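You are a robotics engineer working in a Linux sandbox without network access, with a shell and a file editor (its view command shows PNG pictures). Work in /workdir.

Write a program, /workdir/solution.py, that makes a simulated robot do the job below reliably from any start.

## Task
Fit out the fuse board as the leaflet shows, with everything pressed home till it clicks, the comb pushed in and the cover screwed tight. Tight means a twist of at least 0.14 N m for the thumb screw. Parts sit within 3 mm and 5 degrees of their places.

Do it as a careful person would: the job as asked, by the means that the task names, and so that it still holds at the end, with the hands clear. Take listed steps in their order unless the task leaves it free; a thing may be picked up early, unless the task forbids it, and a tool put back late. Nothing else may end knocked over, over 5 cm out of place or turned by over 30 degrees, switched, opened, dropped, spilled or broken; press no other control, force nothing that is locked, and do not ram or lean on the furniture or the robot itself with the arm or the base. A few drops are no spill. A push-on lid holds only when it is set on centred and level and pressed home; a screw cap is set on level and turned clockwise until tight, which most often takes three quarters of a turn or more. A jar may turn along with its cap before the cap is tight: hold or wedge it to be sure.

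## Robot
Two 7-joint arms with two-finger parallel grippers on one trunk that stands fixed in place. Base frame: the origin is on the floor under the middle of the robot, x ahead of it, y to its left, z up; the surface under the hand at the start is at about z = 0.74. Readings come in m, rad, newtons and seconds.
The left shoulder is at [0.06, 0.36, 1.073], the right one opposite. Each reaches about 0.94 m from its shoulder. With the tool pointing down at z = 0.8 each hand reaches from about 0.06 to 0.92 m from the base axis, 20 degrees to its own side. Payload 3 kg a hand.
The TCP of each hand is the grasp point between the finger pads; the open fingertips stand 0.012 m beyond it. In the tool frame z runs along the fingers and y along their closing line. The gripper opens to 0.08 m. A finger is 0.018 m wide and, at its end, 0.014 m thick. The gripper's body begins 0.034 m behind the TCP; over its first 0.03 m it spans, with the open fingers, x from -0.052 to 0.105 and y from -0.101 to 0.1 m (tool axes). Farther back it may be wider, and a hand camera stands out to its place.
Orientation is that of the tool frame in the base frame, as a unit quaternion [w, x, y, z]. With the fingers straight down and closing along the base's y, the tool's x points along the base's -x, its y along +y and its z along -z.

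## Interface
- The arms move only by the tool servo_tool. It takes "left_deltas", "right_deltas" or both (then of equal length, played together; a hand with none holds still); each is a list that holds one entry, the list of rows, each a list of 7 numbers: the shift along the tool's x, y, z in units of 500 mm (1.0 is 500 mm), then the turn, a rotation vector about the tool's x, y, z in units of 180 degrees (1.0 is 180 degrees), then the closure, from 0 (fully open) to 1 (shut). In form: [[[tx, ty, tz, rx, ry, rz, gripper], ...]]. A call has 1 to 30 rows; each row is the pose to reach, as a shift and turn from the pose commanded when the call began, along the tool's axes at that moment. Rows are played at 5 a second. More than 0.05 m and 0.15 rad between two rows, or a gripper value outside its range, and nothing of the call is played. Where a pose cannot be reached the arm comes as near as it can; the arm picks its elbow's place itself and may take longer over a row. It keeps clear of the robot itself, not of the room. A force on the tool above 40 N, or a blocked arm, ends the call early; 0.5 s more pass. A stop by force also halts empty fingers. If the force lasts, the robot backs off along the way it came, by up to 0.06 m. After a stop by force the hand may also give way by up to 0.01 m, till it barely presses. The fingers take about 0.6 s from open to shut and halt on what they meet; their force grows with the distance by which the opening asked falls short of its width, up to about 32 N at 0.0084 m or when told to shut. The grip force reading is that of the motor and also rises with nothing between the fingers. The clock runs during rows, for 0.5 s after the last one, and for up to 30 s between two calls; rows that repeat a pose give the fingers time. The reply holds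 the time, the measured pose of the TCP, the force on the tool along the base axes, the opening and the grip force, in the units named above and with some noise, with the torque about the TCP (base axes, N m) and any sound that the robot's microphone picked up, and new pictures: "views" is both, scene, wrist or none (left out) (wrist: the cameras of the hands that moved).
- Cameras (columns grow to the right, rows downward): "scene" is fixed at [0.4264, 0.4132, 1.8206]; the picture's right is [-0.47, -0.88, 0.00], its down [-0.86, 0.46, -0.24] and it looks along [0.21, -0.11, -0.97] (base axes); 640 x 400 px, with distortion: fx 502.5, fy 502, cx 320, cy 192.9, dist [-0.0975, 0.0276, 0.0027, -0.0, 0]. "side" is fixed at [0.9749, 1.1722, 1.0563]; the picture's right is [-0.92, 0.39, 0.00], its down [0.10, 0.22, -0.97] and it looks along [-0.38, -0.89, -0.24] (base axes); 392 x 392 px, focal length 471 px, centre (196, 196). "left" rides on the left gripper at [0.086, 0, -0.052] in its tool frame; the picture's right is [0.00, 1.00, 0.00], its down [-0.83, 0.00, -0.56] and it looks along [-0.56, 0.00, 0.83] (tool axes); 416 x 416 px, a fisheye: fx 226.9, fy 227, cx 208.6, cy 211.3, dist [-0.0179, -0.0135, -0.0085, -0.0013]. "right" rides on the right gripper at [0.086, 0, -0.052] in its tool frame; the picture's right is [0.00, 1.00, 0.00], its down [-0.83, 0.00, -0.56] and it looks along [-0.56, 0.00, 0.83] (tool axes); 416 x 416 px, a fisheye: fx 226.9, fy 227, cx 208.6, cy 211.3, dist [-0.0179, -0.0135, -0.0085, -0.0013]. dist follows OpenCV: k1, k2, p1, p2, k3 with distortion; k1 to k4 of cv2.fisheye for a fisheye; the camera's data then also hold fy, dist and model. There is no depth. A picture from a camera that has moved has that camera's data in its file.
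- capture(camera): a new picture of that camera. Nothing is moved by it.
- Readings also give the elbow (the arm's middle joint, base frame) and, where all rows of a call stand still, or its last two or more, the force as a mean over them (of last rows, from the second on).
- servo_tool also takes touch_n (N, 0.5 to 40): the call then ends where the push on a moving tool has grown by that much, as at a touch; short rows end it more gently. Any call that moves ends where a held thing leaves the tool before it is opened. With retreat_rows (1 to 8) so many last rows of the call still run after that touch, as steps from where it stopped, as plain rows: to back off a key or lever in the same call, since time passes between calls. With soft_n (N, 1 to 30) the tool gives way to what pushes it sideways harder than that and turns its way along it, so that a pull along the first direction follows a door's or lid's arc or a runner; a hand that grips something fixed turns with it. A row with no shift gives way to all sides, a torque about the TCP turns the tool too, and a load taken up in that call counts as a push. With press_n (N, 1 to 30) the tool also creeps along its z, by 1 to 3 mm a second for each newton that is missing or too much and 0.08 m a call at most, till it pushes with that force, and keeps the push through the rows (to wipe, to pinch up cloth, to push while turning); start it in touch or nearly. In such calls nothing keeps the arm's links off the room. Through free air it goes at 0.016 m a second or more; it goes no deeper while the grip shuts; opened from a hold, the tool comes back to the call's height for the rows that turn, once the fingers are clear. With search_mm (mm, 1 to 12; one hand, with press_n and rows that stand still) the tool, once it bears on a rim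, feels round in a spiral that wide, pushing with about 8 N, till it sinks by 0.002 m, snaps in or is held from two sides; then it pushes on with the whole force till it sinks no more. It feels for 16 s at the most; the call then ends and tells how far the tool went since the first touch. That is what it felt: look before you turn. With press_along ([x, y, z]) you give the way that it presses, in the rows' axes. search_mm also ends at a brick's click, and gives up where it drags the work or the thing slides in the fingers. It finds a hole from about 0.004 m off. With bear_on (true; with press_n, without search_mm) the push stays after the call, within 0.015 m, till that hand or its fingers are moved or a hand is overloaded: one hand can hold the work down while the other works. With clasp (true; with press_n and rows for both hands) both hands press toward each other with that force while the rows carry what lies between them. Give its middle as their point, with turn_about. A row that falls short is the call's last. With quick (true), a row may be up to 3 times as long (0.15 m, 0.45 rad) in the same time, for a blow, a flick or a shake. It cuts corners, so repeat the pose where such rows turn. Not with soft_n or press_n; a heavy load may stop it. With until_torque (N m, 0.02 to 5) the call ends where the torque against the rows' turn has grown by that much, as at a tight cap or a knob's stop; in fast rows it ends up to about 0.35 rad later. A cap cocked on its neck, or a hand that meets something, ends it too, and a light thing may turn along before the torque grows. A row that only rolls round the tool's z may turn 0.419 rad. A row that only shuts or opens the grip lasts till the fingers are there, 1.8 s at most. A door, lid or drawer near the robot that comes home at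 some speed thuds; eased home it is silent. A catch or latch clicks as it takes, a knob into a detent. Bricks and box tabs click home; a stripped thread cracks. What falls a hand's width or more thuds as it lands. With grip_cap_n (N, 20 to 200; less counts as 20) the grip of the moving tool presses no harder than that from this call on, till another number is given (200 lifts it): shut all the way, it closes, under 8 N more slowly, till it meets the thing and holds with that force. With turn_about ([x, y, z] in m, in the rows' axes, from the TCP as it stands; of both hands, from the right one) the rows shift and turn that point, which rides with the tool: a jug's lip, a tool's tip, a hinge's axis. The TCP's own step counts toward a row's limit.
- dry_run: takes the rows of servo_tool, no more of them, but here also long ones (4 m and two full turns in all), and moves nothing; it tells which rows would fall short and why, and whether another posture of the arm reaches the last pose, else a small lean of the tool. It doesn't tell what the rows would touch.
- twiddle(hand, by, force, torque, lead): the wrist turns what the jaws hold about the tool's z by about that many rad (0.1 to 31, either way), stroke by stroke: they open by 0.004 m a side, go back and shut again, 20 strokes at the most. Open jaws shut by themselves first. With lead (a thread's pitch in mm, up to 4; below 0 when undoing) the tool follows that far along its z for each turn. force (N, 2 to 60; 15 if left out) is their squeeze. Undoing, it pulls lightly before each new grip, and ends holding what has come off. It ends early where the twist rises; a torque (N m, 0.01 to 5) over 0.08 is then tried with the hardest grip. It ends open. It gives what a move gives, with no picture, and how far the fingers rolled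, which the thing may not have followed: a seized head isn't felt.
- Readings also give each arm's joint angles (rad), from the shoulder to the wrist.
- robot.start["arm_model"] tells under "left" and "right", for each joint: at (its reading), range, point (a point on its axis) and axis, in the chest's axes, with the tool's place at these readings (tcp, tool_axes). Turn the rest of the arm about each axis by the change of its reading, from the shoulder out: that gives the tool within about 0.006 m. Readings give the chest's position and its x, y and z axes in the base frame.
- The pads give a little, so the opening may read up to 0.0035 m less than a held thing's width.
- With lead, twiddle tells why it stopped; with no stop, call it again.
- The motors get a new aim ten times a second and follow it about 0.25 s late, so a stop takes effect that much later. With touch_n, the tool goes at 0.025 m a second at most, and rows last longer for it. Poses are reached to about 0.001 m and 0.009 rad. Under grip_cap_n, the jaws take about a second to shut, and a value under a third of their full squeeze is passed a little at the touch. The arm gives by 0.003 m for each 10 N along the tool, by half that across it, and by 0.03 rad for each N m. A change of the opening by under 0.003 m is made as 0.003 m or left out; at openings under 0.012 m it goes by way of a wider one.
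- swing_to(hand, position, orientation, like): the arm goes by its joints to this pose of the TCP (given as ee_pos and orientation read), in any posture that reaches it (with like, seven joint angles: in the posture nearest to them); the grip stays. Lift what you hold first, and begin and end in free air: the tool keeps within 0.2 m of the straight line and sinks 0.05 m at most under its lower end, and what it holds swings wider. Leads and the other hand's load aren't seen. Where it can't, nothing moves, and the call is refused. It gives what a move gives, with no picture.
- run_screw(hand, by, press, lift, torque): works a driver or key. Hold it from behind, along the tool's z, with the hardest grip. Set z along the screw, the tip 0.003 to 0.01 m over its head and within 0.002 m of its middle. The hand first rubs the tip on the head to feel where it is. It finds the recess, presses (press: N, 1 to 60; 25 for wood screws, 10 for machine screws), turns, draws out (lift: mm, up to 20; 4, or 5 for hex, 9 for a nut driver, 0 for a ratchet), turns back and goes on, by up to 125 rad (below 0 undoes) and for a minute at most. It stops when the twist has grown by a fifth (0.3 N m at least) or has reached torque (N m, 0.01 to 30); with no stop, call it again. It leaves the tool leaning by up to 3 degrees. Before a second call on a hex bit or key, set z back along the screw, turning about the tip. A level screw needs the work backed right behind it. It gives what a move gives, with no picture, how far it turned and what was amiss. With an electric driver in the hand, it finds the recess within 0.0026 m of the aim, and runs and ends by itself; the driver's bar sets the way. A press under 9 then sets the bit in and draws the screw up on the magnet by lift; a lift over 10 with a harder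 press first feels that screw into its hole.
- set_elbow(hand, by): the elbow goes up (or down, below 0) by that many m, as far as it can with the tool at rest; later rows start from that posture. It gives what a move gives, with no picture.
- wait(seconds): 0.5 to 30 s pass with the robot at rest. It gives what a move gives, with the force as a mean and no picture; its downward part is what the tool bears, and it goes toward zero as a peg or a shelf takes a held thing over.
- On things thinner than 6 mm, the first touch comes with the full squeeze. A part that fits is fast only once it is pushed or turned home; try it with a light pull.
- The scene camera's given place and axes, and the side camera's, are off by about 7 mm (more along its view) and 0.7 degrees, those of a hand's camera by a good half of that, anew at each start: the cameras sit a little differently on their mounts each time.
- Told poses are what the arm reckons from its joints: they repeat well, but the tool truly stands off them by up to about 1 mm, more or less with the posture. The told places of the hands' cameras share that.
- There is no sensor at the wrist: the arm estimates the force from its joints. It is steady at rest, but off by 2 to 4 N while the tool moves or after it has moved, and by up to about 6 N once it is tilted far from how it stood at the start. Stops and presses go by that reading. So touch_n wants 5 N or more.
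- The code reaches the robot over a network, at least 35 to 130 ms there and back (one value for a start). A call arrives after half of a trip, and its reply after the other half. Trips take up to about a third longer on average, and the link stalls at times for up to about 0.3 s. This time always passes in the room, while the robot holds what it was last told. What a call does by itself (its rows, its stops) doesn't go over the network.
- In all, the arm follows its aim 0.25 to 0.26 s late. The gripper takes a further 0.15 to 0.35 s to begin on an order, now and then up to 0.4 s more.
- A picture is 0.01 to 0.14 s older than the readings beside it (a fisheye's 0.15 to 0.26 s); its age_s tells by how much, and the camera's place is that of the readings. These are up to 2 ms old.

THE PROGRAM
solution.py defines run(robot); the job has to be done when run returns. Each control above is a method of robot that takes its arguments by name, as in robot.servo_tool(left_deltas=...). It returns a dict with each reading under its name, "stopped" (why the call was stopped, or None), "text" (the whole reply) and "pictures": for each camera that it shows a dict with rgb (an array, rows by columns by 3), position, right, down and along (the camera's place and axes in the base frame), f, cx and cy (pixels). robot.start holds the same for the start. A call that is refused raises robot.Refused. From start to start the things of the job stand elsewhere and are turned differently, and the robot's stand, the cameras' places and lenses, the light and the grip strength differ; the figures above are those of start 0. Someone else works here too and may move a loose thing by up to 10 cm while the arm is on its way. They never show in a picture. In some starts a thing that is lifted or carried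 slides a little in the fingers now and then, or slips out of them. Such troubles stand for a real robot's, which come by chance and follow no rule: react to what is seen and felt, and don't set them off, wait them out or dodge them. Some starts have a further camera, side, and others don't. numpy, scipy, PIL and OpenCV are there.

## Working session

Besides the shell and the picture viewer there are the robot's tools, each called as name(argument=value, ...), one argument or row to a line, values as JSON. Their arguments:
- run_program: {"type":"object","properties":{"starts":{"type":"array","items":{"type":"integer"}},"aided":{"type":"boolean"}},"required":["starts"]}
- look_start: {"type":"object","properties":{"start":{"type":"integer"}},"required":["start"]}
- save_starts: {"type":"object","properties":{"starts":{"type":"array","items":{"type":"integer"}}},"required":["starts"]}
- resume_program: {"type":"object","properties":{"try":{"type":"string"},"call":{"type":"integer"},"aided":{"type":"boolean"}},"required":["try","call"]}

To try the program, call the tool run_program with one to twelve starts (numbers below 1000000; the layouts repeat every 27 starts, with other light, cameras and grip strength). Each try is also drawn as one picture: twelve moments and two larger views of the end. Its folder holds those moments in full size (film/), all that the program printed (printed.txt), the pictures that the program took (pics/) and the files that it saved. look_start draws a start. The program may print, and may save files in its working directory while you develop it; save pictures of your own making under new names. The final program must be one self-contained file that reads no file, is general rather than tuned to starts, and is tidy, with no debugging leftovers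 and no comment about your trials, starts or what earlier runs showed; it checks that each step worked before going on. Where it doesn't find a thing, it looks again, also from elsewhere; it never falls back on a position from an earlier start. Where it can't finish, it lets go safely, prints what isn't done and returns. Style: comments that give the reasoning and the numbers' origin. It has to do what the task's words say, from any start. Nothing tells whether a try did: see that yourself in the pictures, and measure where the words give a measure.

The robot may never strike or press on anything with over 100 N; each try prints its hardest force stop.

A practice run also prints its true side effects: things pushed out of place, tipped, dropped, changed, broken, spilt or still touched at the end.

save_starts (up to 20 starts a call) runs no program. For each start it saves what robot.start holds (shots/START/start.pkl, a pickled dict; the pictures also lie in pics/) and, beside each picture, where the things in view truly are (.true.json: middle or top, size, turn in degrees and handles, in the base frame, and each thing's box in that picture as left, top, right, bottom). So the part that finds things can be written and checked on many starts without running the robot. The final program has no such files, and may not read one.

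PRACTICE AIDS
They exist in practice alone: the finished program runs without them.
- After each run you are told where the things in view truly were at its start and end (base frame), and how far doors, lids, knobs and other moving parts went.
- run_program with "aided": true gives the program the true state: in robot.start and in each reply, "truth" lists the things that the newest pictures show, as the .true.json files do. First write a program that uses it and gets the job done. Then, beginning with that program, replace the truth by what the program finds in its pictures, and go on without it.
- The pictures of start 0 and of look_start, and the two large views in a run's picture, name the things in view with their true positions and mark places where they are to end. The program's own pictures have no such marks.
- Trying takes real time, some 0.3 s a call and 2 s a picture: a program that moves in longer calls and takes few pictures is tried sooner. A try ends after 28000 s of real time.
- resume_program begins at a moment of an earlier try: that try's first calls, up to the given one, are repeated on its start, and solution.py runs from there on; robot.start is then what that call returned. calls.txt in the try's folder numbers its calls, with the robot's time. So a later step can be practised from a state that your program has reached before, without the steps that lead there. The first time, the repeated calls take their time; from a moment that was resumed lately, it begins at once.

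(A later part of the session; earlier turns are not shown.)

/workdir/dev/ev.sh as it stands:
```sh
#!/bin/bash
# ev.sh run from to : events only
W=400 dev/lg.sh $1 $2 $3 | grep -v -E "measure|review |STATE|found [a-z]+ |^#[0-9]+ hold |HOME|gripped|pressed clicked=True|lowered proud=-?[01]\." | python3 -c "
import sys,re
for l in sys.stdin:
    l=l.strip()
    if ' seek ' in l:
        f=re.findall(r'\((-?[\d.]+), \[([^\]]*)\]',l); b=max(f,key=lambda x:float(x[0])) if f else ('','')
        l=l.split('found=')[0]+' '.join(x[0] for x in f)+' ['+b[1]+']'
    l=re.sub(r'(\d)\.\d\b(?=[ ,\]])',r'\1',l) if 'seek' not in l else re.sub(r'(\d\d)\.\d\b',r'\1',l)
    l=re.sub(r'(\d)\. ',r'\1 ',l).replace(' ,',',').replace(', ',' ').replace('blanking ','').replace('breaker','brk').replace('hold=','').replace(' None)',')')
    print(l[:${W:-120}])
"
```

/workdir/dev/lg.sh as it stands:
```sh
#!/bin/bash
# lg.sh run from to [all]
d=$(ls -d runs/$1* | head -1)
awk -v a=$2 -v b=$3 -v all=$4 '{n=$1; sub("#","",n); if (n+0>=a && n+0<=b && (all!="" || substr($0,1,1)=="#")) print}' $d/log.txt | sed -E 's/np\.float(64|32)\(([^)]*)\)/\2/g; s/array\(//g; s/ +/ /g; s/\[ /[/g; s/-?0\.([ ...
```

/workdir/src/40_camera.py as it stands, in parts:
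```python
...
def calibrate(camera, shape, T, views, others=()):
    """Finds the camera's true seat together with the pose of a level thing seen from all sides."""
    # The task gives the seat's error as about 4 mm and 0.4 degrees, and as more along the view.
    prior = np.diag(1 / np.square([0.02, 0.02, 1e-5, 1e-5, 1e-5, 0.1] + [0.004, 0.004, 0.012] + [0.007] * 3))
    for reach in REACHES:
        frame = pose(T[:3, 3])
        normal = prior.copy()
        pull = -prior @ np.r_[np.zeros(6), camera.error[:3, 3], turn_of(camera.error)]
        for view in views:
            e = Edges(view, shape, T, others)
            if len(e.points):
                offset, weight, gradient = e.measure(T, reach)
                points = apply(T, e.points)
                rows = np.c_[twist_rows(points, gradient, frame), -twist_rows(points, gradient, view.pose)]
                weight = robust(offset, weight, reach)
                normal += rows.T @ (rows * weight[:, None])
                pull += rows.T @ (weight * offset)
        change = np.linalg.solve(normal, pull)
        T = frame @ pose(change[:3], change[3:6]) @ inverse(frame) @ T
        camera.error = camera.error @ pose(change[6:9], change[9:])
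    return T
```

```bash
cd /workdir; sed -i 's/for reach in REACHES:/for reach in (24, 24, 20, 20, 16, 16, 12, 12, 8, 8, 6, 4, 3, 2, 2, 1.5, 1.5):/' src/40_camera.py; for s in 1 4; do echo "== $s"; dev/ev.sh 028_start$s 0 9999 | grep -v -E "lent m|touch tool|confirm|take back|!! dropped" | cut -c1-100; done; grep -h -B2 -A3 "above 40" runs/028_start8/log.txt | cut -c1-170
```

```text
== 1
#0 GROUP [5 6 8 9 11]
#19 survey merits=[1 1.45]
#36 plan neutral bar (1 [0 0 18 180 0 0 ]) 26 0)
#49 lowered proud=2 entry=[0 0 2 6 0 0 ] at=[-0 1 3 6 -0 0]
#57 fingertips proud=2.09
#59 plan earth bar (4 [14 0 23 0 -170 0 ]) 26 0)
#82 fingertips proud=2.08
#84 plan left entry plate (2 [0 -0 28 -127 127 0 ]) 78 0)
#104 fingertips proud=0.08
#106 plan right entry plate (2 [0 0 28 127 127 0 ]) 78 0)
#126 fingertips proud=-0.02
#128 plan main switch (0 [0 0 65 180 0 0 ]) 59 0)
#146 plan residual current switch (0 [0 0 65 180 0 0 ]) 59 0)
#154 DROP residual current switch carry box=[82 35 96.]
#163 seek residual current switch 1.39 1.39 1.17 [585 156 787 -22 107 101]
#163 plan residual current switch (10 [-12 42 24 87 26 26]) 63 0)
#171 !! part has slipped out of the fingers
#179 seek residual current switch 1.4 1.4 [583 156 788 -18 108 103]
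#179 plan residual current switch (10 [-10 42 24 87 23 23]) 63 0)
#187 !! part has slipped out of the fingers
#194 seek residual current switch 1.37 1.37 [589 159 788 -30 108 107]
#194 plan residual current switch (10 [-10 42 24 87 25 25]) 63 0)
#201 loan (1 [0 -24 34 -52 52 78]) 49)
#237 plan yellow brk 5 (1 [3 0 65 180 0 0 ]) 59 0)
#245 DROP yellow brk 5 carry box=[-24 0 94.]
#254 seek yellow brk 5 1.47 1.48 [704 229 760 101 41 -100]
#254 plan yellow brk 5 (12 [-17 0 58 103 0 147]) 59 0)
#261 loan None
#265 set down yellow brk 5 at=[540 1 748 -35 84 35]
#267 plan yellow brk 5 (10 [-9 0 61 0 90 0 ]) 59 0)
#277 !! part has slipped out of the fingers
#285 seek yellow brk 5 1.71 1.64 [538 2.4 748 -34 85 34]
#285 plan yellow brk 5 (10 [-6 0 62 115 0 137]) 59 0)
#293 loan (2 [0 -33 7 -35 35 84]) 31)
#330 plan blue brk 6 (1 [3 0 65 180 0 0 ]) 59 0)
#349 plan grey brk 7 (1 [3 0 65 180 0 0 ]) 59 0)
#357 DROP grey brk 7 lift box=[204 -134 48.]
#368 seek grey brk 7 1.61 1.57 [467 150 740 0.0 -0.0 -123]
#368 plan grey brk 7 (1 [3 0 65 180 0 0 ]) 59 0)
#386 plan grey brk 8 (1 [3 0 65 180 0 0 ]) 59 0)
#394 DROP grey brk 8 lift box=[206 -119 48.]
#405 seek grey brk 8 1.54 1.51 [469 148 740 0.0 0.0 -130]
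#405 plan grey brk 8 (1 [3 0 65 180 0 0 ]) 59 0)
#424 plan red brk 9 (1 [3 0 65 180 0 0 ]) 59 0)
#434 !! part has slipped out of the fingers
#443 seek red brk 9 1.52 [655 175 757 79 36 -110]
#443 plan red brk 9 (8 [-6 0 65 0 166 0 ]) 59 0)
#454 !! red brk 9 did not go in
#464 pressed clicked=False
#470 !! red brk 9 is not in its place
#480 seek red brk 9 1.09 1.09 1.09 1.09 [665 186 745 0.3 -0.2 -133]
#480 plan red brk 9 (1 [3 0 65 180 0 0]) 59 0)
#499 plan green brk 10 (1 [3 0 65 180 0 0 ]) 59 0)
#508 DROP green brk 10 carry box=[184 48 114.]
#519 seek green brk 10 1.57 1.59 [631 15 747 -69 -69 -69]
#519 plan green brk 10 (11 [6 -34 24 69 -69 -69]) 63 0)
#526 loan (1 [0 24 34 52 52 -78]) 31)
#558 !! END cut OK real 1026 setbacks 11
== 4
#0 GROUP [4 7 8 9 11]
#19 survey merits=[1.23 1.52]
#36 plan neutral bar (2 [0 0 16. 180 0 0]) 26 0)
#49 lowered proud=2.94 entry=[0 -0 2 0 -17 179] at=[-0 0 4 0 -17 178]
#52 felt proud=0.64 at=[-2 -1 1 -0 -16 178]
#60 fingertips proud=2.03
#62 plan earth bar (1 [0 0 16. 0 -180 0]) 26 0)
#71 !! earth bar has slid in the fingers
#76 set down earth bar at=[717 475 741 -0 0 -45]
#78 plan earth bar (1 [0 0 16. 0 180 0]) 26 0)
#80 plan earth bar (1 [0 0 16. 0 -180 0]) 26 0)
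#93 lowered proud=2.14 entry=[0 0 2 0 -9 179] at=[-1 0 2 0 -9 179]
#100 fingertips proud=2.13
#102 plan left entry plate (2 [0 0 28 -127 -127 0 ]) 78 0)
#122 fingertips proud=0.03
#124 plan right entry plate (2 [0 -3 28 -122 122 10]) 78 0)
#144 fingertips proud=-0.17
#146 plan main switch (0 [0 0 65 180 0 0 ]) 59 0)
#154 DROP main switch carry box=[202 70 96.]
#163 seek main switch 1.05 1.08 0.84 1.07 1.07 [460 -25 761 119 24 -102]
#163 seek grey brk 7 0.74 0.78 0.9 0.94 0.94 [562 -31 803 123 -68 -26]
#163 seek green brk 10 1.04 1.11 1.08 [552 -15 804 123 -68 -25]
#163 plan main switch (10 [-10 0 62 118 0 135]) 59 0)
#165 !! main switch is not where it was
#173 seek main switch 1.47 1.59 [558 -24 804 -73 -133 51]
#173 seek grey brk 7 1.33 1.26 1.26 [417 -59 748 111 27 -111]
#173 seek green brk 10 1.49 1.6 [463 -25 748 94 20 -127]
#173 plan main switch (9 [0 -24 13 -32 32 85]) 49 0)
#181 loan (1 [0 24 34 52 52 -78]) 49)
#216 plan residual current switch (0 [0 0 65 180 0 0 ]) 59 0)
#234 plan yellow brk 5 (1 [3 0 65 180 0 0 ]) 59 0)
#252 plan blue brk 6 (1 [3 0 65 180 0 0 ]) 59 0)
#260 DROP blue brk 6 carry box=[-7 0 95.]
#269 seek blue brk 6 1.53 1.53 [711 233 760 104 37 -104]
#269 plan blue brk 6 (18 [0 0 73 127 0 127]) 59 0)
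#276 loan (1 [0 13 14 35 -35 84]) 31)
#310 plan grey brk 7 (1 [3 0 65 180 0 0 ]) 59 0)
#318 DROP grey brk 7 carry box=[116 -27 95.]
#327 seek grey brk 7 1.36 1.38 [601 175 765 -82 -52 -125]
#327 plan grey brk 7 (11 [12 0 65 144 0 -107]) 59 0)
#334 loan (1 [0 -13 14 -52 52 78]) 31)
#334 !! hands cannot meet
#334 loan (1 [0 -13 14 -52 52 78]) 31)
#334 !! hands cannot meet
#334 loan (1 [0 -13 14 -52 52 78]) 31)
#334 !! hands cannot meet
#338 set down grey brk 7 at=[584 32 749 35 -85 35 ]
#340 plan grey brk 7 (10 [-5 0 61 0 90 0 ]) 59 0)
#347 loan (1 [0 24 14 35 -35 84]) 31)
#384 plan grey brk 8 (10 [9 0 61 127 0 -127]) 59 0)
#393 DROP grey brk 8 lift box=[225 61 104.]
#401 seek grey brk 8 1.63 1.56 [585 29 748 34 -85 34]
#401 seek green brk 10 1.64 1.58 [465 -22 740 0.0 -0.0 -158]
#401 plan grey brk 8 (10 [9 0 61 127 0 -127]) 59 0)
#409 loan (1 [0 24 19 35 -35 84]) 31)
#444 plan red brk 9 (1 [3 0 65 180 0 0 ]) 59 0)
#462 plan green brk 10 (1 [3 0 65 180 0 0 ]) 59 0)
#470 DROP green brk 10 carry box=[103 6 95.]
#479 seek green brk 10 1.37 [643 155 753 -42 -6.9 -131]
#479 plan green brk 10 (2 [6 0 65 178 0 -20]) 59 0)
#497 !! END cut OK real 1033 setbacks 10
```

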